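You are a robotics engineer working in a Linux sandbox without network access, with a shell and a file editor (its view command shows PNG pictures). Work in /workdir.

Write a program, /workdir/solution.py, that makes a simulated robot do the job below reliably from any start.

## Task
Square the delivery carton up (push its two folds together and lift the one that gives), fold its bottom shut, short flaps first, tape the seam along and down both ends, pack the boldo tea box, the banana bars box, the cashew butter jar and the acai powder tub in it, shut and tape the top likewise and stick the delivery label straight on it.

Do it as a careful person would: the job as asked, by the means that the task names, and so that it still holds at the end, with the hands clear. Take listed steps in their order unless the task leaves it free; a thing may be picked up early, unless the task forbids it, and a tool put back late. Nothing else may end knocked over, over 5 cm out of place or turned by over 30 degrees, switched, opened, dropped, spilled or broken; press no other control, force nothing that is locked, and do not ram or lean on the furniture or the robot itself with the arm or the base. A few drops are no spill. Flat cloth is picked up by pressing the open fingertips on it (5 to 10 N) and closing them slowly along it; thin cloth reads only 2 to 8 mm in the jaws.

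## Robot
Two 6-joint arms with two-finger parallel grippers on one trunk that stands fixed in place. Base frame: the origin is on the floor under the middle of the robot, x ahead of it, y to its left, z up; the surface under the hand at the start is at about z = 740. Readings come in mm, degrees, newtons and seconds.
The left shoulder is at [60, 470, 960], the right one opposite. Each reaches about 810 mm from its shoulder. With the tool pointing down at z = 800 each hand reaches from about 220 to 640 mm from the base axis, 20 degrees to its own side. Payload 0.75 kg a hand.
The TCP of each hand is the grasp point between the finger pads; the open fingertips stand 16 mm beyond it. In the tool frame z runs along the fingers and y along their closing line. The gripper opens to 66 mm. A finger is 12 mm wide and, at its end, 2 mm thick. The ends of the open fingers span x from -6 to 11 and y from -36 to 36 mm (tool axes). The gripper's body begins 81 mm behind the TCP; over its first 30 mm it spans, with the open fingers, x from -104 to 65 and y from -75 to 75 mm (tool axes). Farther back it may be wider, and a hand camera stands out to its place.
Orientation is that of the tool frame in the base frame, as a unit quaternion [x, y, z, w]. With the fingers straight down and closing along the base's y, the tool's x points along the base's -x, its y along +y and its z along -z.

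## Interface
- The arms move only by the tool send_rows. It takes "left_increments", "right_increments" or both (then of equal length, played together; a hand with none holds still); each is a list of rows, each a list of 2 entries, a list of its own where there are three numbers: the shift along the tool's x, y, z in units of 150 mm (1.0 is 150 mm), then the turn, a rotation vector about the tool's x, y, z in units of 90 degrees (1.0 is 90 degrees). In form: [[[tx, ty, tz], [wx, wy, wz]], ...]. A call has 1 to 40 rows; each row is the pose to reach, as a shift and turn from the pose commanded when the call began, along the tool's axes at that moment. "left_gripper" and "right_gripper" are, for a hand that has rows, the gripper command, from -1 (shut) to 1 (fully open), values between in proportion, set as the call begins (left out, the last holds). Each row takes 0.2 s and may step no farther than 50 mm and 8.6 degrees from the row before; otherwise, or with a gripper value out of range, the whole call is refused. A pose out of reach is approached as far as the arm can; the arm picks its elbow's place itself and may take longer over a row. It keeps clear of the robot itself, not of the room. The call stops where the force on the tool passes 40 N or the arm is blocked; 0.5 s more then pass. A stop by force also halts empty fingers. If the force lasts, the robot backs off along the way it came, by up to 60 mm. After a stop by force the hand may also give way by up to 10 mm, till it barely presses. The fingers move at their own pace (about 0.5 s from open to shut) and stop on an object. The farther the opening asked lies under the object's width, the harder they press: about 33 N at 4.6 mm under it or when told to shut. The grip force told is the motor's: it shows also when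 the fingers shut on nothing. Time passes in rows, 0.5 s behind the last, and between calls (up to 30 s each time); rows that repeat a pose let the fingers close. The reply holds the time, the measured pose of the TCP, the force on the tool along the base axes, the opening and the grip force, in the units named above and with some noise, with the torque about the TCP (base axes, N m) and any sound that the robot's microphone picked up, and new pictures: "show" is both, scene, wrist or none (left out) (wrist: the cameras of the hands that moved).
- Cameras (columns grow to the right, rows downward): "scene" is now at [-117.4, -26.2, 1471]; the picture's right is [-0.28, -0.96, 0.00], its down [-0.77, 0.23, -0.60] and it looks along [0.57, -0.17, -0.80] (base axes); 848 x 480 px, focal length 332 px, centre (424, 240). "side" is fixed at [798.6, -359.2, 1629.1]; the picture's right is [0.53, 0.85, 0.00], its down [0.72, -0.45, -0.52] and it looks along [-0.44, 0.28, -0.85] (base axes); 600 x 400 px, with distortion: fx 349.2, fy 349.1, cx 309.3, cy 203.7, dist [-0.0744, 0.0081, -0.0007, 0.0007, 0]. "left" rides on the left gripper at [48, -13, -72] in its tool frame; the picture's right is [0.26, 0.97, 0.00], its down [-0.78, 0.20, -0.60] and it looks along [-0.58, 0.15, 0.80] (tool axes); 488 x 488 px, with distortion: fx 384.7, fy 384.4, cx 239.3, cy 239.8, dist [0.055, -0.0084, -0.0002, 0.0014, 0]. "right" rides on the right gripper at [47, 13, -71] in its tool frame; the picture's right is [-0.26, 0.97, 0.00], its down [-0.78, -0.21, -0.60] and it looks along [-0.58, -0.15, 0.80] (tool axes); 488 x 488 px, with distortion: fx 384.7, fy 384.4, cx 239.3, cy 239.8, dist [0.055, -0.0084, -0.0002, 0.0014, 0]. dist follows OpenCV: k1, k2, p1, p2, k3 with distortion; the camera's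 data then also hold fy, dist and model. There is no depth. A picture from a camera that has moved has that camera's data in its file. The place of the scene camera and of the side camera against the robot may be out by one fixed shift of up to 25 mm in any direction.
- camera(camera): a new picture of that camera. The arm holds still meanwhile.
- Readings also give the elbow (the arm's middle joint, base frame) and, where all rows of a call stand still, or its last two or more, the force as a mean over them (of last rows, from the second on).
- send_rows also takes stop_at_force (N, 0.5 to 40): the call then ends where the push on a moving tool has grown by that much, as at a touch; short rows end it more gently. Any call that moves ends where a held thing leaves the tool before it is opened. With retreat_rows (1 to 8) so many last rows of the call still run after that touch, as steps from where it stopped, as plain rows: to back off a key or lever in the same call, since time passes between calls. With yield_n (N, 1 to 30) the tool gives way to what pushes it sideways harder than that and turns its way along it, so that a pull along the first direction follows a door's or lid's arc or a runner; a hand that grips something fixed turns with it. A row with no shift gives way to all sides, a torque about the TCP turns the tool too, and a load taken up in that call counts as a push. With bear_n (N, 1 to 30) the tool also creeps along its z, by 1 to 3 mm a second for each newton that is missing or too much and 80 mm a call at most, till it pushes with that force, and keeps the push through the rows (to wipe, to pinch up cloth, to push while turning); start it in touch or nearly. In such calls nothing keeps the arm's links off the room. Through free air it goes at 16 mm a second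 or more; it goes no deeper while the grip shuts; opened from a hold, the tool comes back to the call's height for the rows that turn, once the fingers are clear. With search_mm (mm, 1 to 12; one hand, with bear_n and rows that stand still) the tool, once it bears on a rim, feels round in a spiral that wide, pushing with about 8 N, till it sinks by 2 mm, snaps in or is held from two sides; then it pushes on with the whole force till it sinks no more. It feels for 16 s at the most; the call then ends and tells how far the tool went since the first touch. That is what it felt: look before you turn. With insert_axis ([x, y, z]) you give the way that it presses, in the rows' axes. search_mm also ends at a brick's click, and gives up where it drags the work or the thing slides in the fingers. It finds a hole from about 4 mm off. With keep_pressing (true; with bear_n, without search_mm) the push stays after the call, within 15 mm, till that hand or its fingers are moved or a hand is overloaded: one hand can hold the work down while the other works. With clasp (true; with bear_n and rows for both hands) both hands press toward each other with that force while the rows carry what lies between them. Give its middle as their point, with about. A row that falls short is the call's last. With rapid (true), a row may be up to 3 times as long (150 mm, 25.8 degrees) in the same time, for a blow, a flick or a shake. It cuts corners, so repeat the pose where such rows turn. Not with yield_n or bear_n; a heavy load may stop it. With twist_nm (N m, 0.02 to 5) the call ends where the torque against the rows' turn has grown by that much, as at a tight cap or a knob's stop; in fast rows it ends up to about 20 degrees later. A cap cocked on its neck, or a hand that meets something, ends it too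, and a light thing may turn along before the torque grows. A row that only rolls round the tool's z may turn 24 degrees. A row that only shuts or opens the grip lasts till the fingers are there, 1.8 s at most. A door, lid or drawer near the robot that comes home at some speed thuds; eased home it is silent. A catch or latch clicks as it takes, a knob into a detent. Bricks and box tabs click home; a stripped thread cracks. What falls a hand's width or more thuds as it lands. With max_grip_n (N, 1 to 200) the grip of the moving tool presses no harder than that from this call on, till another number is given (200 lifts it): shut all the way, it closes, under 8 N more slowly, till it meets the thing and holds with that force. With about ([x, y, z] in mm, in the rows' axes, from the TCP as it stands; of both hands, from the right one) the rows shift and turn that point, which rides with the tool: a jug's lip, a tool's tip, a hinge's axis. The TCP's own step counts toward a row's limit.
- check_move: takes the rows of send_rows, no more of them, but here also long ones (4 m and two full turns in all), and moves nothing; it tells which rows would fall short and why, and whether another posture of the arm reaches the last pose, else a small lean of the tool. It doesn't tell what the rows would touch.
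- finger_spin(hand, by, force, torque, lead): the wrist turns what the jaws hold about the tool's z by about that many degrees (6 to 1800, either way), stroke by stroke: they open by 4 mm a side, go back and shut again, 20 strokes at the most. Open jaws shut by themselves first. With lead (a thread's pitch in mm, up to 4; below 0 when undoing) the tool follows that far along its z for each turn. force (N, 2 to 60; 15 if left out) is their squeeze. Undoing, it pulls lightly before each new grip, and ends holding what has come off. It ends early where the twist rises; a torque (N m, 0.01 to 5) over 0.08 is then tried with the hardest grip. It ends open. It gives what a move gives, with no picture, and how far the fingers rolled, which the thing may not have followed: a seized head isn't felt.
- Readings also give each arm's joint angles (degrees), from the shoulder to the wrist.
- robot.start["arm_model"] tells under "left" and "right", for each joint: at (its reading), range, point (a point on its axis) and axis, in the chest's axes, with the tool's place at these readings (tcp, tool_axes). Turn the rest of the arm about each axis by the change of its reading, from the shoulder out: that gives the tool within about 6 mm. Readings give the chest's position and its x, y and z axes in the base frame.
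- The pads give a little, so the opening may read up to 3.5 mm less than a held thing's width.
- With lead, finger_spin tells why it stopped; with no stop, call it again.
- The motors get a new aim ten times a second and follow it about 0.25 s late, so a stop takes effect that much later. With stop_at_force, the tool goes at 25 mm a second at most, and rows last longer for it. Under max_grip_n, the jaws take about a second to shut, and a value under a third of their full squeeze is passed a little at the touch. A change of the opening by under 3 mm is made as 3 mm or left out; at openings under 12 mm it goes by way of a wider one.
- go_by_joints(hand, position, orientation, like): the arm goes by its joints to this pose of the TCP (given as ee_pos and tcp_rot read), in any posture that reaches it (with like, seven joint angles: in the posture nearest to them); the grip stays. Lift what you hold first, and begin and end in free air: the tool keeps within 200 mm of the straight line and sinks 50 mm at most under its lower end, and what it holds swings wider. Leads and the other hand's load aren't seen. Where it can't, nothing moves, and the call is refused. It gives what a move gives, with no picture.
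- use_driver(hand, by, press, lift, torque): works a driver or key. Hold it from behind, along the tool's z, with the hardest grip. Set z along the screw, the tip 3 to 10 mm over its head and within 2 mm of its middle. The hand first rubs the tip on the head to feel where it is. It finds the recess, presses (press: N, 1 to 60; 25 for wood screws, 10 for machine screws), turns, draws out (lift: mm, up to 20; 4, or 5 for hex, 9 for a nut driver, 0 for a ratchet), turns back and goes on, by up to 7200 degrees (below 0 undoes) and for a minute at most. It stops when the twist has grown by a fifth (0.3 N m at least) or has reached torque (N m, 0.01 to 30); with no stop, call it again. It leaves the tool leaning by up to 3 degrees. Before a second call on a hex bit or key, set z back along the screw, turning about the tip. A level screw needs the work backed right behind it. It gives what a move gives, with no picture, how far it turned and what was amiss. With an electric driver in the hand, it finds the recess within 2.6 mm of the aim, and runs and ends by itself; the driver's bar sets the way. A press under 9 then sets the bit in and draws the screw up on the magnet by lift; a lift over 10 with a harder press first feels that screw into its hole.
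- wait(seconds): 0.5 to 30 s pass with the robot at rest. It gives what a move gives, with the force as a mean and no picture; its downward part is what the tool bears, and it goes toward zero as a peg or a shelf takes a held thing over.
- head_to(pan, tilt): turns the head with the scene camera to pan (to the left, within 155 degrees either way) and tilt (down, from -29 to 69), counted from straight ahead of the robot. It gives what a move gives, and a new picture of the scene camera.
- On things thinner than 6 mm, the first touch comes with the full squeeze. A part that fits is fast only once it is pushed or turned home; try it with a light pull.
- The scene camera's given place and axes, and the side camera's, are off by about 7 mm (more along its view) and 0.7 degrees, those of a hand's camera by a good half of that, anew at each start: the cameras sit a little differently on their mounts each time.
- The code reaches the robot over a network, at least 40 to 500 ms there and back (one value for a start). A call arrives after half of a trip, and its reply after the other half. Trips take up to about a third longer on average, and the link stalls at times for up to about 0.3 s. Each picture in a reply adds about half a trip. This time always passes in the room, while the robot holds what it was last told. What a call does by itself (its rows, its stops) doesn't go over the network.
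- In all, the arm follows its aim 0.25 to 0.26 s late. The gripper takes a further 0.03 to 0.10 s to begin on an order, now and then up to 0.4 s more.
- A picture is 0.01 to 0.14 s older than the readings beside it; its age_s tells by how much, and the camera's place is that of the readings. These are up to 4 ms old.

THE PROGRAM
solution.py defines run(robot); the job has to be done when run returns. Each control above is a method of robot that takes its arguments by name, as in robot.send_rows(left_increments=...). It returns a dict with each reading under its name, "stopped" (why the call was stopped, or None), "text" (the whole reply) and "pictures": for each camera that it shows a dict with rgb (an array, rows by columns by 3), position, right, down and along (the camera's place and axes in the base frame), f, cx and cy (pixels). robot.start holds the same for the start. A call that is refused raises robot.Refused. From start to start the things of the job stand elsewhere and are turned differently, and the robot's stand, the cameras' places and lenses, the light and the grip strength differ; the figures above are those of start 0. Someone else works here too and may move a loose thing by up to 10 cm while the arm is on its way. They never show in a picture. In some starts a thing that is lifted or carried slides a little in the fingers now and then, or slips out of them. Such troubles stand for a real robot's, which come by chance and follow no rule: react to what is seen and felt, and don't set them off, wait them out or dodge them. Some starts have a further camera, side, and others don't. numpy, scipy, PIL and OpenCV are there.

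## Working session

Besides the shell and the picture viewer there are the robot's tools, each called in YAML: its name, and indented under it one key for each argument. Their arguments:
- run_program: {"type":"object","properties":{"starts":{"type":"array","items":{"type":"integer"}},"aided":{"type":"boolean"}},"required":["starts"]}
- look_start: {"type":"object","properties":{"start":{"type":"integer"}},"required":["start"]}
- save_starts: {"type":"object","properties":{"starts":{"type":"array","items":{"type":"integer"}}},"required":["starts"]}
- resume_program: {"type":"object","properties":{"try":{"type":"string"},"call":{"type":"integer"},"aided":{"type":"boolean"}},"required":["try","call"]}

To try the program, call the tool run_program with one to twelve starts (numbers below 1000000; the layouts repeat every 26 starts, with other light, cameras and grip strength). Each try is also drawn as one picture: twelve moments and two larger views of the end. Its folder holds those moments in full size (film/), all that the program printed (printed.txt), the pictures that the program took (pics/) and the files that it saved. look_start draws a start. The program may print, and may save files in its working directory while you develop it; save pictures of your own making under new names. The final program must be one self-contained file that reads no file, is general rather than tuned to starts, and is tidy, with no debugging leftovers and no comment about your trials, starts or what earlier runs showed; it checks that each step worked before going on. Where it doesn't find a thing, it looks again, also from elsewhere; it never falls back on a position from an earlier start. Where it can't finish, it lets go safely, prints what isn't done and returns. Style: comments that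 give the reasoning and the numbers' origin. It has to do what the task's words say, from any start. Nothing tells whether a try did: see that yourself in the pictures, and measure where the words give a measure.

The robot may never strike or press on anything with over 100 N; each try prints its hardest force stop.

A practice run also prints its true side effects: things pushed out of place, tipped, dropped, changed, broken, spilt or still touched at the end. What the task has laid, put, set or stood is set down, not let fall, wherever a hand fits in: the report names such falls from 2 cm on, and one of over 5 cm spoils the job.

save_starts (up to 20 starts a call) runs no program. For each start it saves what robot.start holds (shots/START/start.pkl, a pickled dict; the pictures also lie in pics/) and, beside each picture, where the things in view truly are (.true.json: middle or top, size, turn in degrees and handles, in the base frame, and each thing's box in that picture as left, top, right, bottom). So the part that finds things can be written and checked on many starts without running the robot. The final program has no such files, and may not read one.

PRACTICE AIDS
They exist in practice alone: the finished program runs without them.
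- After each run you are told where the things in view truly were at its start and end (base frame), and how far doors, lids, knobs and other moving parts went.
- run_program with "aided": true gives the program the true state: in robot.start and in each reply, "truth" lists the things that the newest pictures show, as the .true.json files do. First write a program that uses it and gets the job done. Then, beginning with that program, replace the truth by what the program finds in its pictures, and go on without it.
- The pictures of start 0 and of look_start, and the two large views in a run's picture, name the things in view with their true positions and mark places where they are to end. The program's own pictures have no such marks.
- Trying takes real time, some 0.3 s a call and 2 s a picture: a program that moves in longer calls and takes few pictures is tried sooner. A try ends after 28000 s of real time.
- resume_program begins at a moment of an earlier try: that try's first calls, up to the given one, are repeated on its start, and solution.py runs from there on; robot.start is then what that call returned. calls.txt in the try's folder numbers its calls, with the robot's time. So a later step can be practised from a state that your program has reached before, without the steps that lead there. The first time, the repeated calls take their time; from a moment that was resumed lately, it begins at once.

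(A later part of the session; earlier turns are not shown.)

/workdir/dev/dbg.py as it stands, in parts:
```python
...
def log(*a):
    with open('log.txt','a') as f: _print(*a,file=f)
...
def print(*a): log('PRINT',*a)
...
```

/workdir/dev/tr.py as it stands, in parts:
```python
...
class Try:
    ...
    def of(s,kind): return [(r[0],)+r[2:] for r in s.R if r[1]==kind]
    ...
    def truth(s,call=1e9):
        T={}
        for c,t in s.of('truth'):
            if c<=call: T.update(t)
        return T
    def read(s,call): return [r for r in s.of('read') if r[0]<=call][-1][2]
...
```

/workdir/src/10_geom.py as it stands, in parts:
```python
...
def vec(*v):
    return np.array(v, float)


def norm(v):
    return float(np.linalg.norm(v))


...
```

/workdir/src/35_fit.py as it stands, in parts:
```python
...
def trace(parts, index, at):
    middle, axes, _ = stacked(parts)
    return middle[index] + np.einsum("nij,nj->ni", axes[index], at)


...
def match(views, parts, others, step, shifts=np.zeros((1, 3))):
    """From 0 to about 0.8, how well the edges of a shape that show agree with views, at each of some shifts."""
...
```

```bash
cd /workdir && cat src/25_room.py; cat dev/t3.py dev/tr.py dev/pics.py; cat sm lg; ls runs/081_start0
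```

```text
# ------------------------------------------------------------- keeping clear
def hand_spheres():
    """Spheres that fill the hand as the scene camera shows it: x, y, z, radius, and the finger's side."""
    spheres = []
    for side, z in itertools.product((-1, 1), np.arange(14, -78, -9)):
        wide, thick = min(5 + 0.31 * (TIP - z), 27), min(2 + 0.41 * (TIP - z), 27)
        r = min(thick / 2, 7)
        spheres += [(x * (wide - r), side * (thick - r), z, r, side) for x in (-1, 0, 1)]
    spheres += [(x, y, -88, 13, 0) for x in (-15, 15) for y in np.linspace(-66, 66, 9)]  # the rail
    spheres += [(-15, 0, -122, 34, 0), (-55, 0, -125, 18, 0), (-90, 0, -118, 28, 0)]     # motor and bracket
    spheres += [(52, y, -84, 15, 0) for y in (-12, 12)] + [(0, 0, -160, 35, 0)]          # camera and wrist
    return np.array(spheres)


HAND_SPHERES = hand_spheres()
# The robot's own stand, as pictures and check_move bound it: a slab and the arms' feet.
STAND = [block((0, 0, 806), (360, 1220, 72)), *(drum((*at[:2], 875), 85, 70) for at in SHOULDER.values())]
ROOMY = 20.0  # a gap that covers the errors of sight and of the soft joints in fast moves
HEAVY = 0.3   # kg; of the things carried only the tape gun weighs more


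def arm_spheres(hand, q, opening):
    (p, R), _, points = chain(hand, q)
    links = np.vstack([np.linspace(points[3], points[2], 9), np.linspace(points[2], points[1], 6)[1:-1]])
    return np.vstack([np.c_[p + (HAND_SPHERES[:, :3] + HAND_SPHERES[:, 4:] * Y * opening / 2) @ R.T, HAND_SPHERES[:, 3]],
                      np.c_[links, np.full(len(links), 38.0)]])


def gap_of_spheres(a, b):
    return (cdist(a[:, :3], b[:, :3]) - a[:, 3:] - b[:, 3]).min()


def rows_between(hand, a, b):
    """Joint angles, a row each, along the straight line in joint space from a to b."""
    poses = [forward(hand, a + (b - a) * t) for t in np.linspace(0, 1, 7)]
    rows = max(np.abs(b - a).max() / ROW_JOINT, *(
        6 * max(norm(v[0] - u[0]) / ROW_MM, norm(turn_of(u[1].T @ v[1])) / ROW_DEG) for u, v in zip(poses, poses[1:])))
    return list(np.linspace(a, b, int(rows) + 2)[1:])


def options(*lists):
    """Every choice of one from each list, those from the lists' heads first."""
    picks = sorted(itertools.product(*(range(len(one)) for one in lists)), key=sum)
    return [[one[k] for one, k in zip(lists, pick)] for pick in picks]


Leg = namedtuple("Leg", "poses pace push")
Stand = namedtuple("Stand", "hand start opening", defaults=(None,))  # a posture to travel to


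def leg(*poses, pace=10, push=(0, 0, 0)):
    """Poses to pass at so many mm a row, with a push of so many N; friction takes 4 tenths of that."""
    return Leg(poses, pace, vec(*push))


class Way:
    """A hand's legs by name. Given in a thing's frame, they follow it when it is seen elsewhere."""

    def __init__(self, hand, legs, thing=None, opening=None, bend=1):
        self.hand, self.legs, self.thing, self.opening, self.bend = hand, legs, thing, opening, bend
        self.offset = np.zeros(3)  # what a touch has shown the thing to be off by

    @property
    def frame(self):
        return shifted(self.thing.pose if self.thing else (np.zeros(3), np.eye(3)), self.offset)

    def poses(self, *names):
        frame = self.frame
        return [compose(frame, pose) for name in names or self.legs for pose in self.legs[name].poses]

    @property
    def start(self):
        q = posture(self.hand, self.poses()[0], self.bend)
        if q is None:
            raise Trouble(f"the work has moved out of the {self.hand} hand's reach")
        return q


class Thing:
    """Something on the table. Its state: its place, its yaw, and the angles that its shape takes.

    yaws: the range that its yaw is sought in; loose: by how much each of the angles may be off.
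    """

    def __init__(self, name, shape, yaws=(-180, 180), loose=()):
        self.name, self.shape, self.yaws, self.loose, self.state = name, shape, yaws, loose, None

    def at(self, state):
        return placed(self.shape(*state[4:]), (state[:3], rot_z(state[3])))

    @property
    def parts(self):
        return self.at(self.state)

    @property
    def pose(self):
        return self.state[:3].copy(), rot_z(self.state[3])

    def allows(self, state, planning):
        """What some planning would give with the thing in another state; None if it would fail."""
        before, self.state = self.state, state
        plan, self.state = possible(planning), before
        return plan


class Room(Rig):
    """The robot among the things that it knows of."""

    def __init__(self, robot):
        super().__init__(robot)
        self.top = TABLE  # the table's height as the calibrated cameras and arms have it
        self.things = []
        self.held = {}    # by hand, the thing that it carries and that thing's pose in the tool frame
        self.dice = np.random.default_rng(0)

    def obstacles(self, skip=()):
        """All parts round the arms but the things, and the parts with the tags, that are to be skipped."""
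        parts = [block((700, 0, self.top - 50), (1800, 3000, 100), tag="table"), *STAND]
        parts += [part for thing in self.things if thing not in skip for part in thing.parts]
        return [part for part in parts if part.tag not in skip]

    def load(self, hand):
        thing, grip = self.held[hand]
        return placed(thing.shape(), grip)

    def body(self, hand, opening=None):
        """A function that gives the spheres of an arm and its load in a posture."""
        opening = self.opening(hand) if opening is None else opening
        load = filling(self.load(hand)) if hand in self.held else np.zeros((0, 4))

        def spheres(q):
            p, R = forward(hand, q)
            return np.vstack([arm_spheres(hand, q, opening), np.c_[p + load[:, :3] @ R.T, load[:, 3]]])
        return spheres

    def gauge(self, hand, opening=None, skip=()):
        """A function that tells a posture's gap to the things and the other arm."""
        parts, body = self.obstacles(skip), self.body(hand, opening)
        others = [self.body(other)(self.arms[other].q) for other in HANDS if other not in (hand, *skip)]

        def gap(q):
            spheres = body(q)
            return min([gap_between(spheres, parts)] + [gap_of_spheres(spheres, other) for other in others])
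        return gap

    def ease(self, hand, q):
        """By how many degrees a posture is on the safe side for what the hand carries.

        With the elbow straighter than this, friction reads as a force that stops the arm. With the
        tool steeper than this, the pads' friction no longer bears the gun's nose.
        """
        if self.arms[hand].load < HEAVY:
            return q[2] - 48
        return min(q[2] - 62, acos(abs(forward(hand, q)[1][2, 2])) - 47)

    def track(self, way):
        return np.array(self.tracks({way.hand: way.poses()}, 25, {way.hand: way.start})[way.hand])

    def swept(self, way):
        return np.vstack(list(map(self.body(way.hand, way.opening), self.track(way))))

    def judge(self, way, gap):
        """The least gap along a way, and how awkward its postures are."""
        try:
            track = self.track(way)
        except Trouble:
            return -np.inf, 0
        straight = max(0, 30 - np.abs(track[:, 4]).min()) + max(0, 55 - track[:, 2].min())
        twisted = max(0, np.abs(track[:, [3, 5]]).max() - 155)
        far = np.abs(track[0] - self.arms[way.hand].q).max()
        return min(map(gap, track)), 0.3 * (straight + twisted) + 0.02 * far

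    def choose(self, hand, ways, thing=None, opening=None, skip=(), least=3.0, enough=12.0):
        """Of several sets of legs that would do, the Way with most room; the earlier, the better liked."""
        best, best_score, gauge, good = None, -np.inf, self.gauge(hand, opening, skip), 0
        for rank, legs in enumerate(ways):
            if best_score > enough - 0.3 * rank or good >= 8:
                break
            for bend in (1, -1):
                way = Way(hand, legs, thing, opening, bend)
                if all(posture(hand, pose, bend) is not None for pose in way.poses()):
                    gap, awkward = self.judge(way, gauge)
                    score = min(gap, enough) - awkward - 0.3 * rank
                    good += gap >= least
                    if gap >= least and score > best_score:
                        best, best_score = way, score
        if best is None:
            raise Trouble(f"the {hand} hand has no room or reach for its next move")
        return best

    def route(self, hand, goal, opening):
        """Rows to a posture: the shortest chain of free joint moves by way of poses above and behind both ends."""
        ends = [self.arms[hand].q, goal]
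        gap = self.gauge(hand, max(opening, self.opening(hand)))
        tight = [(forward(hand, q)[0], gap(q)) for q in ends]
        ease = min(0, *(self.ease(hand, q) - 1 for q in ends))

        def free(q):
            # An end may lie close to things; the gap has to grow from there.
            p = forward(hand, q)[0]
            return self.ease(hand, q) >= ease and gap(q) >= min(ROOMY, *(g - 2 + 0.12 * norm(p - at) for at, g in tight))

        def passable(a, b):
            steps = 2 + int(np.abs(b - a) @ vec(11, 11, 8, 3, 4, 2) / 25)  # mm a degree, each joint
            return all(map(free, self.dice.permutation(np.linspace(a, b, steps))))

        nodes = list(ends)
        for q, back, up in itertools.product(ends, (0, 50, 130), (0, 50, 130, 250)):
            p, R = forward(hand, q)
            nodes.append(posture(hand, (p - back * R[:, 2] + up * Z, R), q[4]) if back or up else None)
        for t in self.dice.random(120):
            q = ends[0] + (goal - ends[0]) * t + self.dice.normal(vec(0, -15, 0, 0, 0, 0), vec(20, 20, 20, 40, 25, 25))
            nodes.append(np.clip(q, LOWEST + 10, HIGHEST - 10))
        if ends[0][4] * goal[4] < 0:
            nodes += [np.r_[q[:4], bend, q[5]] for q in nodes[-60:] for bend in (-BENT - 2, BENT + 2)]
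        nodes = np.array(ends + [q for q in nodes[2:] if q is not None and abs(q[4]) >= BENT and free(q)])
        scaled = nodes * vec(2, 2, 1.7, 1, 1, 1)
        cost, passed = cdist(scaled, scaled) + 5, set()
        # The wrist goes over to its other side only by a short step of that joint alone.
        rest = np.delete(nodes, 4, 1)
        cost[(np.outer(nodes[:, 4], nodes[:, 4]) < 0) & (cdist(rest, rest) > 0)] = np.inf
        cost[(np.outer(nodes[:, 4], nodes[:, 4]) < -(BENT + 3) ** 2)] = np.inf
        for _ in range(800):
            length, before = dijkstra(cost, indices=1, return_predecessors=True)
            if np.isinf(length[0]):
                break
            path = [0]
            while path[-1] != 1:
                path.append(before[path[-1]])
            for a, b in zip(path, path[1:]):
                if (a, b) not in passed and not passable(nodes[a], nodes[b]):
                    cost[a, b] = cost[b, a] = np.inf
                    break
                passed.add((a, b))
            else:
                rows = [q for a, b in zip(path, path[1:]) for q in rows_between(hand, nodes[a], nodes[b])]
                return [q for q in rows if abs(q[4]) >= BENT]
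        raise Trouble(f"the {hand} arm finds no free way")

    def travel(self, *ways):
        """Take the hands through free air to where their ways begin, together where they keep apart."""
        tracks = {way.hand: self.route(way.hand, way.start, way.opening or 0) for way in ways}
        grip = {way.hand: way.opening for way in ways if way.opening is not None}
        rows = max(3, *map(len, tracks.values()))
        tracks = {hand: track + track[-1:] * (rows - len(track)) for hand, track in tracks.items()}
        over = [hand for hand, track in tracks.items() if track[-1][4] * self.arms[hand].q[4] < 0]
        if len(ways) == 2:
            bodies = [map(self.body(hand, WIDE), track) for hand, track in tracks.items()]
            if over or min(map(gap_of_spheres, *bodies)) < ROOMY:
                for way in ways:
                    self.travel(way)
                return
        for hand in over:
            row = next(k for k, q in enumerate(tracks[hand]) if q[4] * self.arms[hand].q[4] < 0)
            self.play({hand: tracks[hand][:row] or [self.arms[hand].q]}, grip)
            tracks[hand] = tracks[hand][row:]
            self.swing(hand, tracks[hand][0])
        self.play(tracks, grip)

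    def do(self, names, *ways):
        """Go along the named legs, one after the other, the hands in step."""
        for name in names.split():
            poses = {way.hand: way.poses(name) or [self.arms[way.hand].aim] for way in ways}
            count = max(map(len, poses.values()))
            self.move({hand: some + some[-1:] * (count - len(some)) for hand, some in poses.items()},
                      min(way.legs[name].pace for way in ways),
                      push={way.hand: way.frame[1] @ way.legs[name].push for way in ways})

    def park(self, *hands):
        """Raise arms over their own shoulders' line, where they hide nothing and are in no one's way."""
        stands = [Stand(hand, np.r_[0, -25, 95, self.arms[hand].q[3:]]) for hand in hands]
        stands = [stand for stand in stands if np.abs(stand.start - self.arms[stand.hand].q).max() > 5]
        if stands:
            self.travel(*stands)


"""t3.py try.. : the roller's path in the carton's frame"""
from tr import *
import re
for n in sys.argv[1:]:
    T=Try(n if '_' in n else int(n)); L=open(T.d+'/log.txt').read().split('\n'); print('--',n); out=[]
    for l in L:
        if l.startswith('    grip'):
            d=np.array(re.findall(r'-?[\d.]+',l),float); c=T.of('grip')[len([1 for m in L[:L.index(l)] if m.startswith('    grip')])][0]; j=T.job(c); grip=compose(j.held['right'][1],(d[:3],turn(d[3:]))); out.append('\n')
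        if 'heard' in l and out: out.append(''.join(w[0] for w in re.findall('rip|snap',l)).upper())
        m=re.match(r'  #(\d+) t\d+ (%s) R'%os.environ.get('P','behind|stick|climb|mount|begin|run|dip|dismount|lean|descend|cut.'),l)
        if m and out:
            r=T.read(int(m[1]))['right']; p,R=compose(inverse(j.carton.pose),compose(r['pose'],grip)); 
            out.append('%s%s h%d'%(m[2][:4],I(p+R@ROLLER-Z*BOARD/2),atan2(-R[2,0],R[0,0]))+(' y%d r%d'%(atan2(R[0,2],-R[1,2]),atan2(R[2,2],-R[1,2])) if os.environ.get('A') else '')+(' M%d o%.1f m%s'%(100*(j.carton.pose[1].T@r['M'])[1],r['o'],I(j.carton.pose[1].T@(r['pose'][0]-forward('right',r['q'])[0]))) if os.environ.get('F') else '')+';')
    print(*out)
"""reading a try's trace"""
from pv import *
DRY=True; exec(open('/workdir/dev/dbg.py').read().split('def freeze')[1].split('def trace_back')[0].join(['import io\ndef freeze','']))
def I(v): return str(np.round(v).astype(int).tolist()).replace(' ','')
class Try:
    def __init__(s,name):
        if isinstance(name,int): name=sorted(glob.glob(f'/workdir/runs/*_start{name}'))[-1]
        s.d=d=name if '/' in name else '/workdir/runs/'+name; s.R=[]; f=open(d+'/trace.pkl','rb')
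        while f.peek(1): s.R.append(pickle.load(f))
        s.cal=next((r[2:] for r in s.R if r[1]=='cal'),None)
    def of(s,kind): return [(r[0],)+r[2:] for r in s.R if r[1]==kind]
    def job(s,call=1e9):
        """the job as at the last refit/grip up to a call"""
        class F: start=None
        j=Job(F); thaw(j,[r for r in s.R if r[1] in('refit','grip') and r[0]<=call][-1][-1],True); return j
    def view(s,id,j=None):
        _,cam,q,o=[r for r in s.of('view') if r[0]==id][0]; ids=[r[0] for r in s.of('view') if r[1]==cam]; f=sorted(glob.glob(f'{s.d}/pics/*_{cam}.png'),key=lambda f:int(f.split('/')[-1].split('_')[0]))[ids.index(id)-len(ids)-(cam=='scene')][:-4]; c=json.load(open(f+'.json')); c['rgb']=cv2.imread(f+'.png')[:,:,::-1].copy()
        v=View(cam,c,q,o); v.id=id; return (j or s.job()).develop(v)
    def truth(s,call=1e9):
        T={}
        for c,t in s.of('truth'):
            if c<=call: T.update(t)
        return T
    def read(s,call): return [r for r in s.of('read') if r[0]<=call][-1][2]
def show(ims,n=4):
    cv2.imwrite('/workdir/v/a.png',grid(ims,min(n,len(ims))))
if os.path.exists('/workdir/v/a.png'): os.remove('/workdir/v/a.png')
"""pics.py try:call[,call] .. : the carton in those pictures"""
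from tr import *
ims=[]; S=int(os.environ.get('S',380))
for a in sys.argv[1:]:
  n,cs=a.split(':'); T=Try(n if '_' in n else int(n))
  for c in cs.split(','):
    c=pickle.load(open(f'{T.d}/{c}.pkl','rb'))[1] if c[0]=='c' else int(c)
    c=max(r[0] for r in T.of('view') if r[0]<=c); j=T.job(max(c,T.of('refit')[0][0])); v=T.view(c,j); t={t.name.split()[-1]:t for t in [j.carton,j.gun,j.feeder]}[os.environ.get('T','carton')]
    if v.name!='scene': ims.append(cv2.resize(v.rgb[::-1,::-1,::-1],(S,S))); continue
    m=v.project(t.state[:3]+vec(0,0,float(os.environ.get('UP',0)))); k=S/float(os.environ.get('B',200))
    a=cv2.warpAffine(np.ascontiguousarray(v.rgb[:,:,::-1]),np.array([[k,0,S/2-k*m[0]],[0,k,S/2-k*m[1]]]),(S,S),flags=cv2.INTER_CUBIC); cv2.putText(a,f'{n}:{c}',(4,16),0,.6,(255,0,255),2); ims.append(a)
show(ims,int(os.environ.get('N',4)))
#!/bin/sh
# sm RUN : stage / trouble summary of each start of a run
for d in /workdir/runs/$1_*; do echo "--- $(basename $d): $(grep '^==' $d/log.txt | awk '{printf "%s ", $2}') $(grep '^END' $d/log.txt)"
awk '/^==/{s=$2} /^  #/{c=$1} /EXC|PRINT|WATCHDOG/{print s, c, $0}' $d/log.txt | sed "s/<run_path>.//; s/ < go:.*//; s/EXC Trouble: //; s/:[0-9]* </ </g" | cut -c1-${W:-190} | head -${N:-4}; done
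#!/bin/sh
# lg start from-pattern [lines] : part of the newest try's log at that start
d=$(ls -d /workdir/runs/*_start$1 | tail -1); echo "--- $d"
sed -n "/$2/,\$p" $d/log.txt | grep -v '^    chose' | sed "s/; the commanded pose is now the measured one//; s/'\] stopped.*//; s/<run_path>.//; s/ (the readings are from after the stop)//" | cut -c1-${W:-170} | head -${3:-30}
calls.txt
ck0.pkl
ck1.pkl
ck10.pkl
ck11.pkl
ck12.pkl
ck2.pkl
ck3.pkl
ck4.pkl
ck5.pkl
ck6.pkl
ck7.pkl
ck8.pkl
ck9.pkl
end.pkl
film
film.png
log.txt
pics
printed.txt
solution.py
trace.pkl
```

```bash
cd /workdir && python3 - <<'E'
import sys; sys.path.insert(0,'dev')
import os; os.chdir('dev')
from tr import *
T=Try('081_start0')
t=T.truth()
for k,v in t.items(): print(k,{a:(np.round(b,0).tolist() if isinstance(b,(list,float)) else b) for a,b in v.items() if a not in('name','box','camera','boxes')})
E
tail -c 600 /workdir/runs/081_start0/printed.txt; tail -3 /workdir/runs/081_start0/calls.txt
```

```text
boldo tea box {'centre': [317.0, -86.0, 777.0], 'size': [100.0, 50.0, 60.0], 'yaw': -109.0, 'tilt': 0, 'foot_top_z': [747.0, 807.0]}
delivery carton inside {'top': [378.0, -119.0, 748.0], 'size': [208.0, 138.0], 'yaw': -17.0}
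banana bars box {'centre': [436.0, -124.0, 768.0], 'size': [100.0, 45.0, 42.0], 'yaw': 75.0, 'tilt': 0, 'foot_top_z': [747.0, 789.0]}
cashew butter jar {'centre': [368.0, -152.0, 776.0], 'size': [54.0, 54.0, 66.0], 'yaw': -166.0, 'tilt': 0, 'foot_top_z': [743.0, 809.0]}
acai powder tub {'centre': [387.0, -87.0, 781.0], 'size': [52.0, 52.0, 75.0], 'yaw': 88.0, 'tilt': 0, 'foot_top_z': [743.0, 819.0]}
delivery label {'centre': [384.0, -87.0, 846.0], 'size': [76.0, 114.0, 0.0], 'yaw': -106.0, 'tilt': 0, 'foot_top_z': [845.0, 847.0]}
delivery carton back wall {'centre': [360.0, -194.0, 792.0], 'moves': 'turns', 'axis': [0.0, 0.0, -1.0], 'pivot': [465.0, -224.0, 792.0], 'now': 92.0, 'shut_open': [90.0, 0.0]}
label feeder {'centre': [561.0, 96.0, 777.0], 'size': [120.0, 118.0, 75.0], 'yaw': -87.0, 'tilt': 0, 'foot_top_z': [740.0, 815.0]}
delivery carton back top flap {'centre': [371.0, -157.0, 843.0], 'handles': [[379.0, -129.0, 843.0]], 'moves': 'turns', 'axis': [-1.0, 0.0, 0.0], 'pivot': [360.0, -194.0, 843.0], 'now': 90.0, 'shut_open': [90.0, 0.0]}
delivery carton back bottom flap {'centre': [371.0, -157.0, 742.0], 'handles': [[413.0, -139.0, 742.0]], 'moves': 'turns', 'axis': [1.0, -0.0, 0.0], 'pivot': [360.0, -194.0, 742.0], 'now': 90.0, 'shut_open': [90.0, 0.0]}
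delivery carton left wall {'centre': [273.0, -87.0, 792.0], 'moves': 'turns', 'axis': [0.0, 0.0, -1.0], 'pivot': [255.0, -160.0, 792.0], 'now': 88.0, 'shut_open': [90.0, 0.0]}
delivery carton front top flap {'centre': [389.0, -82.0, 843.0], 'handles': [[380.0, -110.0, 843.0]], 'moves': 'turns', 'axis': [1.0, -0.0, 0.0], 'pivot': [400.0, -45.0, 843.0], 'now': 90.0, 'shut_open': [90.0, 0.0]}
delivery carton front bottom flap {'centre': [389.0, -82.0, 742.0], 'handles': [[346.0, -100.0, 742.0]], 'moves': 'turns', 'axis': [-1.0, 0.0, 0.0], 'pivot': [400.0, -45.0, 742.0], 'now': 90.0, 'shut_open': [90.0, 0.0]}
delivery carton left top flap {'centre': [310.0, -97.0, 839.0], 'handles': [[338.0, -105.0, 839.0]], 'moves': 'turns', 'axis': [0.0, 1.0, 0.0], 'pivot': [273.0, -87.0, 839.0], 'now': 90.0, 'shut_open': [90.0, 0.0]}
delivery carton left bottom flap {'centre': [310.0, -97.0, 745.0], 'handles': [[332.0, -128.0, 745.0]], 'moves': 'turns', 'axis': [-0.0, -1.0, 0.0], 'pivot': [273.0, -87.0, 746.0], 'now': 90.0, 'shut_open': [90.0, 0.0]}
leaflet {'centre': [736.0, -259.0, 873.0], 'size': [420.0, 193.0, 265.0], 'yaw': -87.0, 'tilt': 0, 'foot_top_z': [740.0, 1005.0]}
green tape gun {'centre': [478.0, -586.0, 769.0], 'size': [307.0, 125.0, 58.0], 'yaw': 16.0, 'tilt': 0, 'foot_top_z': [740.0, 798.0], 'handles': [[393.0, -628.0, 769.0]]}
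delivery carton {'centre': [400.0, -45.0, 792.0], 'size': [220.0, 101.0, 4.0], 'yaw': -17.0, 'tilt': 90, 'foot_top_z': [742.0, 843.0]}
delivery carton right wall {'centre': [528.0, -198.0, 792.0], 'moves': 'turns', 'axis': [0.0, 0.0, -1.0], 'pivot': [560.0, -130.0, 792.0], 'now': 88.0, 'shut_open': [90.0, 0.0]}
delivery carton right bottom flap {'centre': [492.0, -177.0, 746.0], 'handles': [[475.0, -142.0, 745.0]], 'moves': 'turns', 'axis': [0.0, 1.0, 0.0], 'pivot': [526.0, -193.0, 746.0], 'now': 90.0, 'shut_open': [90.0, 0.0]}
delivery carton right top flap {'centre': [492.0, -178.0, 839.0], 'handles': [[466.0, -165.0, 839.0]], 'moves': 'turns', 'axis': [-0.0, -1.0, 0.0], 'pivot': [527.0, -195.0, 839.0], 'now': 90.0, 'shut_open': [90.0, 0.0]}
732 1094.3 s camera
733 1094.5 s camera
734 1097.5 s head_to
```

View /workdir/runs/081_start0/film.png

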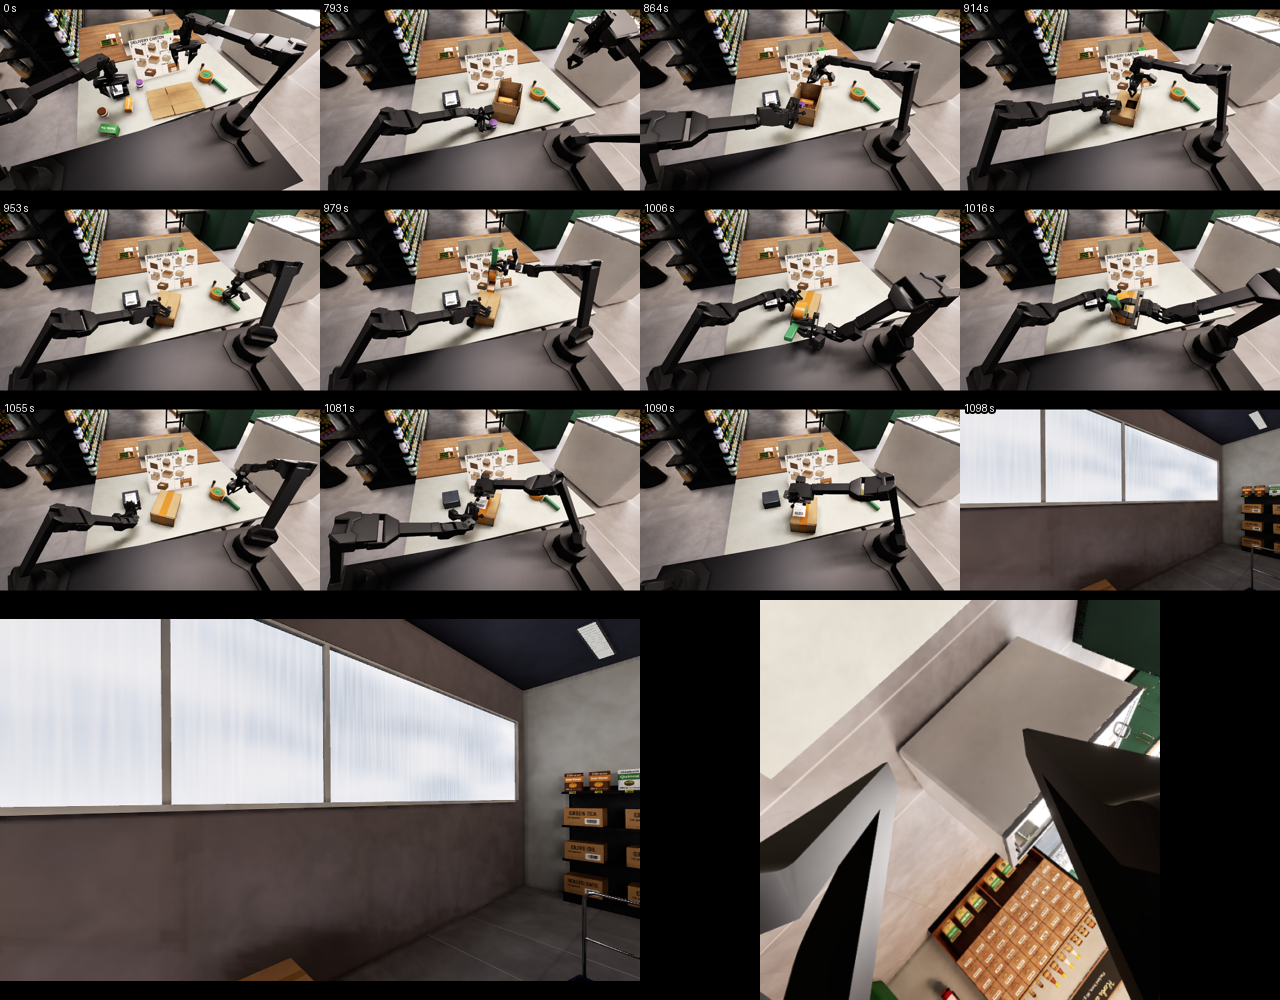

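```bash
cd /workdir/dev && python3 - <<'E'
from tr import *
T=Try('081_start8')
last=None
for c,t in T.of('truth'):
    v=t.get('boldo tea box')
    if v:
        s={a:(np.round(b,0).tolist() if isinstance(b,(list,float)) else b) for a,b in v.items() if a not in('name','box','camera','boxes','size','foot_top_z')}
        if last is None or norm(vec(*s['centre'])-last['centre'])>3 or abs(s['tilt']-last['tilt'])>1 or set(s)!=set(last): print(c,*s.values()); last=s
E
cd ..; W=150 ./lg 8 '== 6' 45
```

```text
1 [329.0, 47.0, 770.0] -66.0 0
90 [331.0, 49.0, 813.0] -66.0 1
92 [353.0, 367.0, 803.0] -45.0 0
94 [356.0, 369.0, 803.0] -44.0 1
95 [357.0, 367.0, 770.0] -44.0 0
337 [361.0, 369.0, 770.0] -45.0 0
338 [357.0, 369.0, 813.0] -45.0 1
340 [328.0, -89.0, 803.0] -89.0 2
342 [331.0, -91.0, 771.0] -89.0 1
358 [333.0, -91.0, 817.0] -89.0 0
360 [378.0, -242.0, 986.0] -116.0 17
364 [377.0, -245.0, 985.0] -116.0 17
365 [377.0, -247.0, 867.0] -117.0 18
366 [378.0, -243.0, 868.0] -117.0 18
367 [377.0, -242.0, 789.0] -116.0 18
369 [375.0, -239.0, 777.0] -115.0 0
544 [378.0, -97.0, 778.0] -116.0 0
668 [379.0, -100.0, 777.0] -116.0 0
718 [325.0, -91.0, 777.0] -104.0 0
--- /workdir/runs/081_start8
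== 6 pack the boldo tea box #316 t549 real 1410
    see carton [320] 0.39 [427,-217,843,32,2,1,1,2,90] d[0,0,0,0,1,0,0,0,0]
  #322 t559 pinch R m[-1,0,0] F[2,0,3] o36 C[386,-154,792] y31 t90 W87 B:?,89,?,90 
  #325 t564 slide R m[0,1,0] F[9,3,-2] o2 C[460,-212,792] y-26 t89 W87 B:?,89,?,90 T:0,0,0,-1 
  #328 t566 away R m[-2,0,0] F[0,1,-5] o36 C[459,-212,792] y-26 t90 W87 B:?,89,?,90 T:0,0,0,-1 
    see carton [329] 0.47 [427,-280,843,-26,1,0,1,0,90] d[-3,0,0,1,0,0,0,-2,0]
    see boldo tea box [332, 333] 0.43 [357,369,740,-46] d[0,-1,0,-2]
  #334 t576 over L m[0,0,0] F[-2,-5,1] o66 
  #336 t577 down L m[-1,1,2] F[-3,-3,6] o66 C[459,-212,792] y-26 t90 T:0,0,0,-1 
  ! 337 send_rows ['heard: crack'] None
  #339 t581 up L m[-1,-2,-1] F[2,3,-9] o45 C[459,-212,792] y-26 t90 T:0,0,0,-1 
  #343 t588 down L m[0,-2,4] F[-6,9,7] o45 C[459,-212,792] y-26 t90 W87 B:89,89,90,90 T:0,?,0,-1 
  #346 t592 up L m[-1,-1,2] F[7,-12,-8] o66 C[459,-212,792] y-26 t90 W87 B:89,89,90,90 T:0,?,0,-1 
    see boldo tea box [348] 0.59 [331,-90,740,-90] d[1,2,0,0]
    see boldo tea box [350, 351] 0.47 [332,-89,740,-90] d[1,0,0,0]
  #352 t604 over R m[0,-3,-2] F[6,-4,2] o66 
  #356 t606 down R m[1,-1,1] F[-1,2,3] o66 W87 B:89,89,90,90 T:0,?,0,-1 
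  #359 t610 up R m[1,-1,2] F[-1,0,-7] o44 C[459,-212,792] y-26 t90 W87 B:89,89,90,90 T:0,?,0,-1 
    see carton [361, 362] 0.46 [428,-280,843,-27,1,0,-1,0,90] d[1,0,0,0,0,0,-2,0,0]
  #363 t615 over R m[-1,2,1] F[7,8,2] o44 
  #365 t617 near R m[1,-3,0] F[0,0,3] o44 
  #368 t620 down R m[-1,1,1] F[2,0,5] o44 C[459,-212,792] y-26 t90 W87 B:89,89,90,90 T:0,?,0,-1 
  #371 t624 up R m[-2,0,1] F[0,0,-6] o60 C[459,-212,792] y-26 t90 W87 B:89,?,90,90 T:0,0,0,-1 
  #373 t626 away R m[-2,0,1] F[1,0,-5] o60 C[459,-212,792] y-26 t90 W87 B:89,?,90,? T:0,0,0,-1 
    see carton [374] 0.49 [427,-280,843,-27,3,0,-2,0,90] d[0,0,0,0,2,0,-2,0,0]
== 7 pack the banana bars box #374 t626 real 1591
    see banana bars box [379, 380] 0.58 [460,232,739,12] d[1,1,0,-1]
  #381 t637 over L m[-2,1,-1] F[3,-5,0] o61 
  #384 t639 down L m[0,1,-1] F[0,0,4] o61 C[459,-212,792] y-26 t90 T:0,0,0,-1 
  #387 t643 up L m[-1,2,-1] F[2,-2,-8] o44 C[459,-212,792] y-26 t90 T:0,0,0,-1 
  #393 t652 down L m[2,-2,4] F[-6,12,6] o44 C[459,-212,792] y-26 t90 W87 B:89,89,90,90 T:0,?,0,-1 
  #396 t655 up L m[0,0,3] F[4,-7,-6] o61 C[459,-212,792] y-26 t90 W87 B:89,89,90,90 T:0,?,0,-1 
    see banana bars box [398] 0.62 [333,-88,739,-89] d[1,5,0,0]
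    see banana bars box [400, 401] 0.48 [332,-87,739,-89] d[0,1,0,1]
  #402 t666 over R m[0,-3,-1] F[0,-1,3] o60 
  #406 t669 down R m[0,-1,0] F[0,1,3] o60 C[459,-212,792] y-26 t90 W87 B:89,89,90,90 T:0,?,0,-1 
  #409 t672 up R m[0,0,0] F[0,0,-8] o44 C[459,-212,792] y-26 t90 W87 B:89,89,90,90 T:0,?,0,-1 
    see carton [411, 412] 0.48 [427,-280,843,-27,1,0,-2,0,90] d[0,0,0,0,-2,0,0,0,0]
  #413 t678 over R m[0,-2,-1] F[6,7,-1] o44 
  #416 t681 near R m[1,-1,0] F[2,1,3] o44 
  #418 t683 down R m[-1,0,1] F[0,0,5] o44 C[459,-212,792] y-26 t90 W87 B:89,89,90,90 T:?,0,0,-1 
  #421 t687 up R m[0,-1,2] F[-1,-1,-6] o55 C[459,-212,792] y-26 t90 W87 B:?,89,90,90 T:0,0,0,-1 
  #423 t688 away R m[0,-1,1] F[0,2,-5] o55 C[459,-212,792] y-26 t90 W87 B:?,89,90,? T:0,0,0,-1 
    see carton [424] 0.46 [430,-281,843,-27,1,0,-4,0,90] d[2,-1,0,0,0,0,-2,0,0]
== 8 pack the cashew butter jar #424 t688 real 1738
```

```bash
cd /workdir; grep -l crack runs/*/log.txt; grep -c "up . m" runs/07[5-9]*/log.txt runs/08*/log.txt | grep -v ':0' | sed 's/runs.//;s/.log.txt//' | tr '\n' ' '; cd dev; python3 - <<'E'
from tr import *
import re
for d in sorted(glob.glob('/workdir/runs/0[78]*')):
    if not os.path.exists(d+'/trace.pkl') or int(d.split('/')[-1][:3])<78: continue
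    T=Try(d); L=open(d+'/log.txt').read().split('\n'); o=[]; name=None
    for l in L:
        m=re.match(r'    see (\w+)',l)
        if m: name=m[1]
        m=re.match(r'  #(\d+) t\d+ up (.) ',l)
        if m and name in('boldo','banana','cashew','acai','tape'):
            r=T.read(int(m[1]))[{'L':'left','R':'right'}[m[2]]]
            o.append('%s%s%.1f'%(name[:2],m[2],r['o'])); name=None
    print(d[-11:],*o)
E
grep -h "heard" ../runs/0[678]*/log.txt | grep -o "heard: [a-z ,]*" | sed 's/heard: //' | tr ', ' '\n\n' | sort | uniq -c
```

```text
runs/081_start8/log.txt
075_start0:4 075_start14:4 075_start2:2 075_start5:4 078_start11:10 078_start14:7 078_start2:4 078_start20:8 078_start3:10 078_start8:4 079_start0:8 079_start14:8 079_start19:4 079_start2:6 079_start8:6 080_start14:8 080_start8:10 081_start0:25 081_start14:23 081_start19:8 081_start8:25 078_start11 baL43.6 boL46.9 taR21.8 taR21.8 taR21.8
078_start14 baL43.7 boL48.1 taR21.9 taR21.9
/078_start2 baL43.6 taR21.8
078_start20 boL46.8 taR21.8 taR21.8 taR21.8
/078_start3 boL47.5 baL43.6 taR22.0 taR22.0 taR22.0
/078_start8 caL52.8 boL45.6
/079_start0 baL43.7 acL48.7 taR21.8 taR21.8
079_start14 baL43.7 boL47.8 taR21.9 taR21.9
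079_start19 boL46.6 taR21.8
/079_start2 baL43.6 taR21.6 boL46.4
/079_start8 caL52.8 boL45.6 taR21.8
080_start14 taR21.9 taR21.9 taR21.9 taR21.9
/080_start8 taR22.0 taR21.8 taR21.6 taR21.8 taR20.8
/081_start0 baL43.7 acL48.7 taR21.8 boL47.9 boR47.7 baL43.8 baR43.8 caL52.9 caR53.0 acL48.8 acR49.0 taR21.8
081_start14 baL43.7 taR21.9 boL47.8 boR47.8 baL43.7 baR43.7 caL52.9 caR52.9 acL48.6 acR48.6 taR21.9
081_start19 boL46.6 taR21.8 boL45.8 boR45.6
/081_start8 caL52.8 boL45.6 taR21.8 boL44.6 boR44.2 baL43.6 baR43.6 caL53.2 caR53.0 acL48.0 acR48.0 taR21.8
     60 
      1 crack
    152 rip
     25 snap
      4 thud
```

```bash
cd /workdir/dev; F=1 python3 t3.py 081_start8 081_start14 081_start0
```

```text
-- 081_start8

 behi[138,-2,-59] h94 M0 o21.8 m[1,-1,-4]; stic[92,0,-46] h103 M-87 o24.4 m[-6,0,3]; RR clim[88,-1,4] h104 M-71 o24.8 m[-6,1,1]; moun[94,0,24] h95 M0 o21.6 m[-1,0,1]; RR begi[50,-1,17] h96 M36 o21.6 m[0,-2,2]; RR run[-67,0,17] h97 M49 o21.8 m[2,-2,1]; R dip[-109,-2,-3] h32 M-69 o23.2 m[-3,-1,-10]; R dism[-136,-1,-19] h26 M40 o21.6 m[-3,-2,-6]; SR lean[-111,-4,-3] h20 M98 o24.8 m[8,0,-4]; desc[-108,-8,-40] h24 M65 o24.8 m[12,0,-7]; S  
 behi[134,0,-60] h94 M-2 o21.6 m[-3,2,-4]; R stic[91,2,-45] h103 M-89 o24.4 m[-6,2,3]; RSR clim[87,2,6] h104 M-76 o24.8 m[-7,3,3]; R moun[117,-5,25] h91 M-56 o21.8 m[10,-7,5]; moun[95,1,32] h95 M4 o21.8 m[-1,-1,2]; RR begi[50,0,25] h98 M50 o22.4 m[3,-1,2]; RR run[-70,-2,21] h98 M62 o23.2 m[1,-1,-3]; RR dip[-111,-4,5] h32 M-57 o22.8 m[-3,-3,-7]; R dism[-130,5,12] h21 M-68 o21.8 m[-7,0,2]; S lean[-92,-7,15] h17 M32 o21.8 m[21,2,-4]; R desc[-92,-5,-5] h16 M-73 o23.0 m[15,1,-1]; RS
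-- 081_start14

 behi[134,-1,-61] h94 M0 o21.9 m[-3,1,-5]; stic[91,1,-45] h103 M-88 o25.1 m[-6,1,3]; RR clim[87,-1,6] h105 M-75 o25.4 m[-5,1,2]; moun[95,1,22] h95 M-1 o21.9 m[0,1,-1]; RR begi[52,0,16] h96 M31 o21.9 m[1,0,1]; RR run[-66,-1,14] h97 M53 o22.4 m[2,-1,-2]; R dip[-110,-3,-3] h32 M-64 o23.5 m[-2,-1,-8]; dism[-136,-3,-20] h26 M34 o21.9 m[-3,-1,-7]; lean[-107,-5,-2] h20 M84 o24.3 m[11,0,-5]; desc[-105,-7,-40] h24 M58 o24.3 m[15,-1,-7]; cut0[-97,-5,-24] h23 M76 o25.4 m[8,-1,-3]; cut1[-93,-7,-36] h35 M27 o25.4 m[10,-2,-5]; cut2[-106,-5,-45] h50 M24 o25.4 m[7,-1,-3]; S cut3[-120,-3,-49] h60 M23 o25.4 m[1,-1,-2]; 
 behi[136,-1,-60] h94 M5 o21.9 m[-1,0,-4]; R stic[91,1,-45] h103 M-86 o25.1 m[-5,2,4]; SR clim[87,0,6] h104 M-70 o25.4 m[-6,1,2]; moun[94,1,23] h95 M4 o21.9 m[-2,0,0]; RR begi[51,-2,14] h97 M39 o22.7 m[2,-2,-1]; RR run[-69,-3,11] h98 M54 o23.2 m[0,-2,-5]; RR dip[-112,-5,-1] h32 M-57 o23.2 m[-4,-3,-7]; dism[-135,-3,-18] h26 M35 o21.9 m[-3,-2,-5]; R lean[-107,-6,-1] h20 M86 o24.6 m[10,0,-4]; desc[-105,-9,-40] h24 M59 o24.6 m[15,0,-7]; S
-- 081_start0

 behi[137,-2,-60] h94 M-3 o21.8 m[0,-1,-5]; stic[100,2,-46] h101 M-124 o23.9 m[-3,1,5]; RR clim[96,0,3] h102 M-101 o24.2 m[-2,0,2]; moun[95,0,23] h95 M2 o21.9 m[-1,0,0]; RR begi[49,1,15] h96 M31 o21.8 m[-1,0,1]; RR run[-65,-1,15] h97 M42 o21.8 m[1,-2,0]; RR dip[-108,-1,4] h31 M-92 o22.6 m[-3,-2,-5]; dism[-136,-2,-18] h26 M34 o21.8 m[-3,-2,-5]; R lean[-118,-2,-4] h21 M109 o22.7 m[2,-1,-4]; R desc[-117,-5,-41] h25 M76 o22.6 m[5,-2,-6]; cut0[-109,-2,-26] h24 M111 o23.6 m[-2,-2,-3]; cut1[-104,-4,-39] h37 M70 o23.6 m[3,-2,-4]; S cut2[-110,-5,-46] h50 M36 o23.6 m[3,-3,-5]; 
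 behi[137,-2,-60] h94 M0 o21.8 m[-1,-1,-4]; RSR stic[103,0,-45] h101 M-110 o23.8 m[1,-2,6]; SRR clim[98,-1,7] h103 M-98 o24.1 m[1,-2,5]; moun[96,0,24] h95 M-2 o21.8 m[0,0,1]; RR begi[54,-3,12] h96 M28 o21.8 m[2,-2,-2]; RR run[-64,-3,13] h97 M42 o21.8 m[1,-2,-2]; RR dip[-107,-2,4] h31 M-86 o22.3 m[-1,-1,-4]; dism[-134,-3,-16] h26 M31 o21.8 m[-2,-2,-5]; R lean[-116,-2,-2] h21 M102 o22.4 m[3,-1,-2]; R desc[-116,-5,-38] h24 M71 o22.3 m[5,-1,-4]; S
```

```bash
cd /workdir; for r in 075 076 077 078 079 080 081; do W=150 N=3 ./sm $r; done | grep -v "^--- .*: *$" | cut -c1-170; grep -H "held thing left\|thud" runs/0[0-9]*/log.txt | sed 's/runs.//;s/.log.txt//' | cut -c1-110 | awk -F: '{if($1!=p)print; p=$1}' | tail -20
```

```text
--- 075_start0: 0 1 2 3 3 3  END #228 t385 real 834
3 #211   the carton is not where it should be < follow < see_flaps < shut:1934
3 #224   the right hand has no room or reach for its next move < choose < choose < plan < shut:1912
3 #224   the right hand has no room or reach for its next move < choose < choose < plan < shut:1912
--- 075_start14: 0 1 1 1  END #161 t329 real 672
1 #129   the carton is not where it should be < follow < square:1845
1 #129   the carton has been moved < reach < square:1825
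1 #129   the carton has been moved < reach < square:1825
--- 075_start2: 0 1 2 3 3  END #218 t456 real 960
3 #139   the carton has been moved < reach < shut:1914
3 #139   not to be found: carton < find < recover < recover:2202
3 #201   the carton is not where it should be < follow < see_flaps < shut:1919
--- 075_start5: 0 1 1 2 3  END #238 t456 real 967
1 #111   the carton is not where it should be < follow < drag < square:1822
3 #195   the carton is not where it should be < follow < see_flaps < shut:1919
3 #195   not to be found: banana bars box < find < recover < recover:2202
--- 076_start5: 3 3 3  END #225 t367 real 698
3 #219   the carton is not where it should be < follow < see_flaps < shut:1941
3 #219   the right hand has no room or reach for its next move < choose < choose < plan < steer < shut:1919
3 #219   the right hand has no room or reach for its next move < choose < choose < plan < steer < shut:1919
--- 077_start5: 3  END #239 t386 real 190
--- 078_start11: 0 1 2 3 4 4 4  END #339 t600 real 1317
4 #244   the tape gun has slipped in the fingers < check_grip < check_grip < tape:1994
4 #283   the tape gun has slipped in the fingers < check_grip < check_grip < tape:1994
4 #321   the tape gun has slipped in the fingers < check_grip < check_grip < tape:1994
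--- 078_start14: 0 1 2 3 4 4  END #294 t511 real 1134
4 #249   the tape gun has slipped in the fingers < check_grip < check_grip < tape:1994
4 #288   a move was stopped: stopped in row 4 (right hand): the force on the tool passed its limit at 40 N (the readings are from after the stop); the
4 #288   a move was stopped: stopped in row 4 (right hand): the force on the tool passed its limit at 40 N (the readings are from after the stop); the
--- 078_start2: 0 1 2 3 4 4  END #263 t441 real 922
4 #223   a move was stopped: stopped in row 4 (right hand): the force on the tool passed its limit at 40 N (the readings are from after the stop); the
4 #254   a move was stopped: stopped in row 5 (right hand): the force on the tool passed its limit at 40 N (the readings are from after the stop); the
4 #254   a move was stopped: stopped in row 4 (right hand): the force on the tool passed its limit at 40 N (the readings are from after the stop); the
--- 078_start20: 0 1 2 3 4 4 4  END #312 t479 real 1052
4 #218   the tape gun has slipped in the fingers < check_grip < check_grip < tape:1994
4 #257   the tape gun has slipped in the fingers < check_grip < check_grip < tape:1994
4 #295   the tape gun has slipped in the fingers < check_grip < check_grip < tape:1994
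--- 078_start3: 0 1 1 2 3 4 4 4  END #349 t595 real 1295
1 #76   the banana bars box has been moved < reach < take < shift < aside < <genexpr> < make_room < drag < square:1858
4 #256   the tape gun has slipped in the fingers < check_grip < check_grip < tape:1994
4 #295   the tape gun has slipped in the fingers < check_grip < check_grip < tape:1994
--- 078_start8: 0 1 2 3  END #251 t499 real 1018
3 #205   the fingers missed the flap < pinch < shut:1957
3 #205   not to be found: carton < find < recover < recover:2242
3 #205   not to be found: carton < find < recover < recover:2242
--- 079_start0: 0 1 2 3 4 4 5 5 5  END #384 t602 real 1585
4 #287   a move was stopped: stopped in row 8 (right hand): the arm was blocked; the commanded pose is now the measured one < lose_track < play < move
5 #379   the hands have no room to turn the carton over < turn_over:2074
5 #379   the hands have no room to turn the carton over < turn_over:2074
--- 079_start14: 0 1 2 3 4 4 5 6 6 6  END #410 t732 real 1885
4 #281   a move was stopped: stopped in row 8 (left hand): the force on the tool passed its limit at 40 N (the readings are from after the stop); the 
6 #394   the carton has been moved < confirm < steer < pack:2097
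6 #394   the carton has been moved < confirm < steer < pack:2097
--- 079_start19: 0 1 2 3 4 5 5 5  END #323 t618 real 1554
5 #289   the carton is not where it should be < follow < turn_over:2087
5 #289   the hands have no room to turn the carton over < turn_over:2074
5 #289   the hands have no room to turn the carton over < turn_over:2074
--- 079_start2: 0 1 2 3 4 5 5 5  END #364 t673 real 1660
5 #330   the carton is not where it should be < follow < turn_over:2087
5 #330   the hands have no room to turn the carton over < turn_over:2074
5 #330   the hands have no room to turn the carton over < turn_over:2074
--- 079_start8: 0 1 2 3 4 5 6 6 6  END #355 t633 real 1497
6 #328   the carton has been moved < confirm < steer < pack:2097
6 #328   the carton has been moved < confirm < steer < pack:2097
6 #328   the carton has been moved < confirm < steer < pack:2097
--- 080_start14: 0  END #159 t332 real 723
0 #156   the right hand has no room or reach for its next move < choose < choose < take_gun < experiment:2320
--- 080_start8: 0  END #176 t367 real 793
--- 081_start0: 0 1 2 3 4 5 6 6 7 8 9 10 11 12  END #730 t1094 real 2691
6 #340   the boldo tea box has been moved < reach < take < shift < bring < fetch < pack:2109
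--- 081_start14: 0 1 2 3 4 5 6 7 8 9 10 11 12  END #686 t1133 real 2771
--- 081_start19: 0 1 2 3 4 5 6 7 7 7  END #366 t622 real 1586
7 #361   the left hand has no room or reach for its next move < choose < choose < plan < pack:2110
7 #361   the left hand has no room or reach for its next move < choose < choose < plan < pack:2110
7 #361   the left hand has no room or reach for its next move < choose < choose < plan < pack:2110
--- 081_start8: 0 1 2 3 4 5 6 7 8 9 9 10 11 12  END #722 t1111 real 2734
9 #483   a move was stopped: stopped in row 3 (left hand): the held thing left the tool; the commanded pose is now the measured one < lose_track < pla
008_start0:  ! 7 send_rows ['stopped in row 6 (left hand): the held thing left the tool; the commanded pose is
010_start0:  ! 7 send_rows ['stopped in row 1 (left hand): the held thing left the tool; the commanded pose is
011_start0:  ! 8 send_rows ['stopped in row 5 (left hand): the held thing left the tool; the commanded pose is
040_start0:  ! 45 send_rows ['stopped in row 3 (right hand): the held thing left the tool; the commanded pose 
041_start0:  ! 47 send_rows ['stopped in row 6 (right hand): the held thing left the tool; the commanded pose 
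074_start2:  ! 126 send_rows ['stopped in row 2 (right hand): the held thing left the tool; the commanded pose
074_start5:  ! 86 send_rows ['stopped in row 8 (left hand): the held thing left the tool; the commanded pose i
075_start14:  ! 118 send_rows ['stopped in row 4 (right hand): the held thing left the tool; the commanded pos
075_start2:  ! 207 send_rows ['heard: thud, thud, thud, thud'] None
081_start8:  ! 485 send_rows ['stopped in row 3 (left hand): the held thing left the tool; the commanded pose 
```

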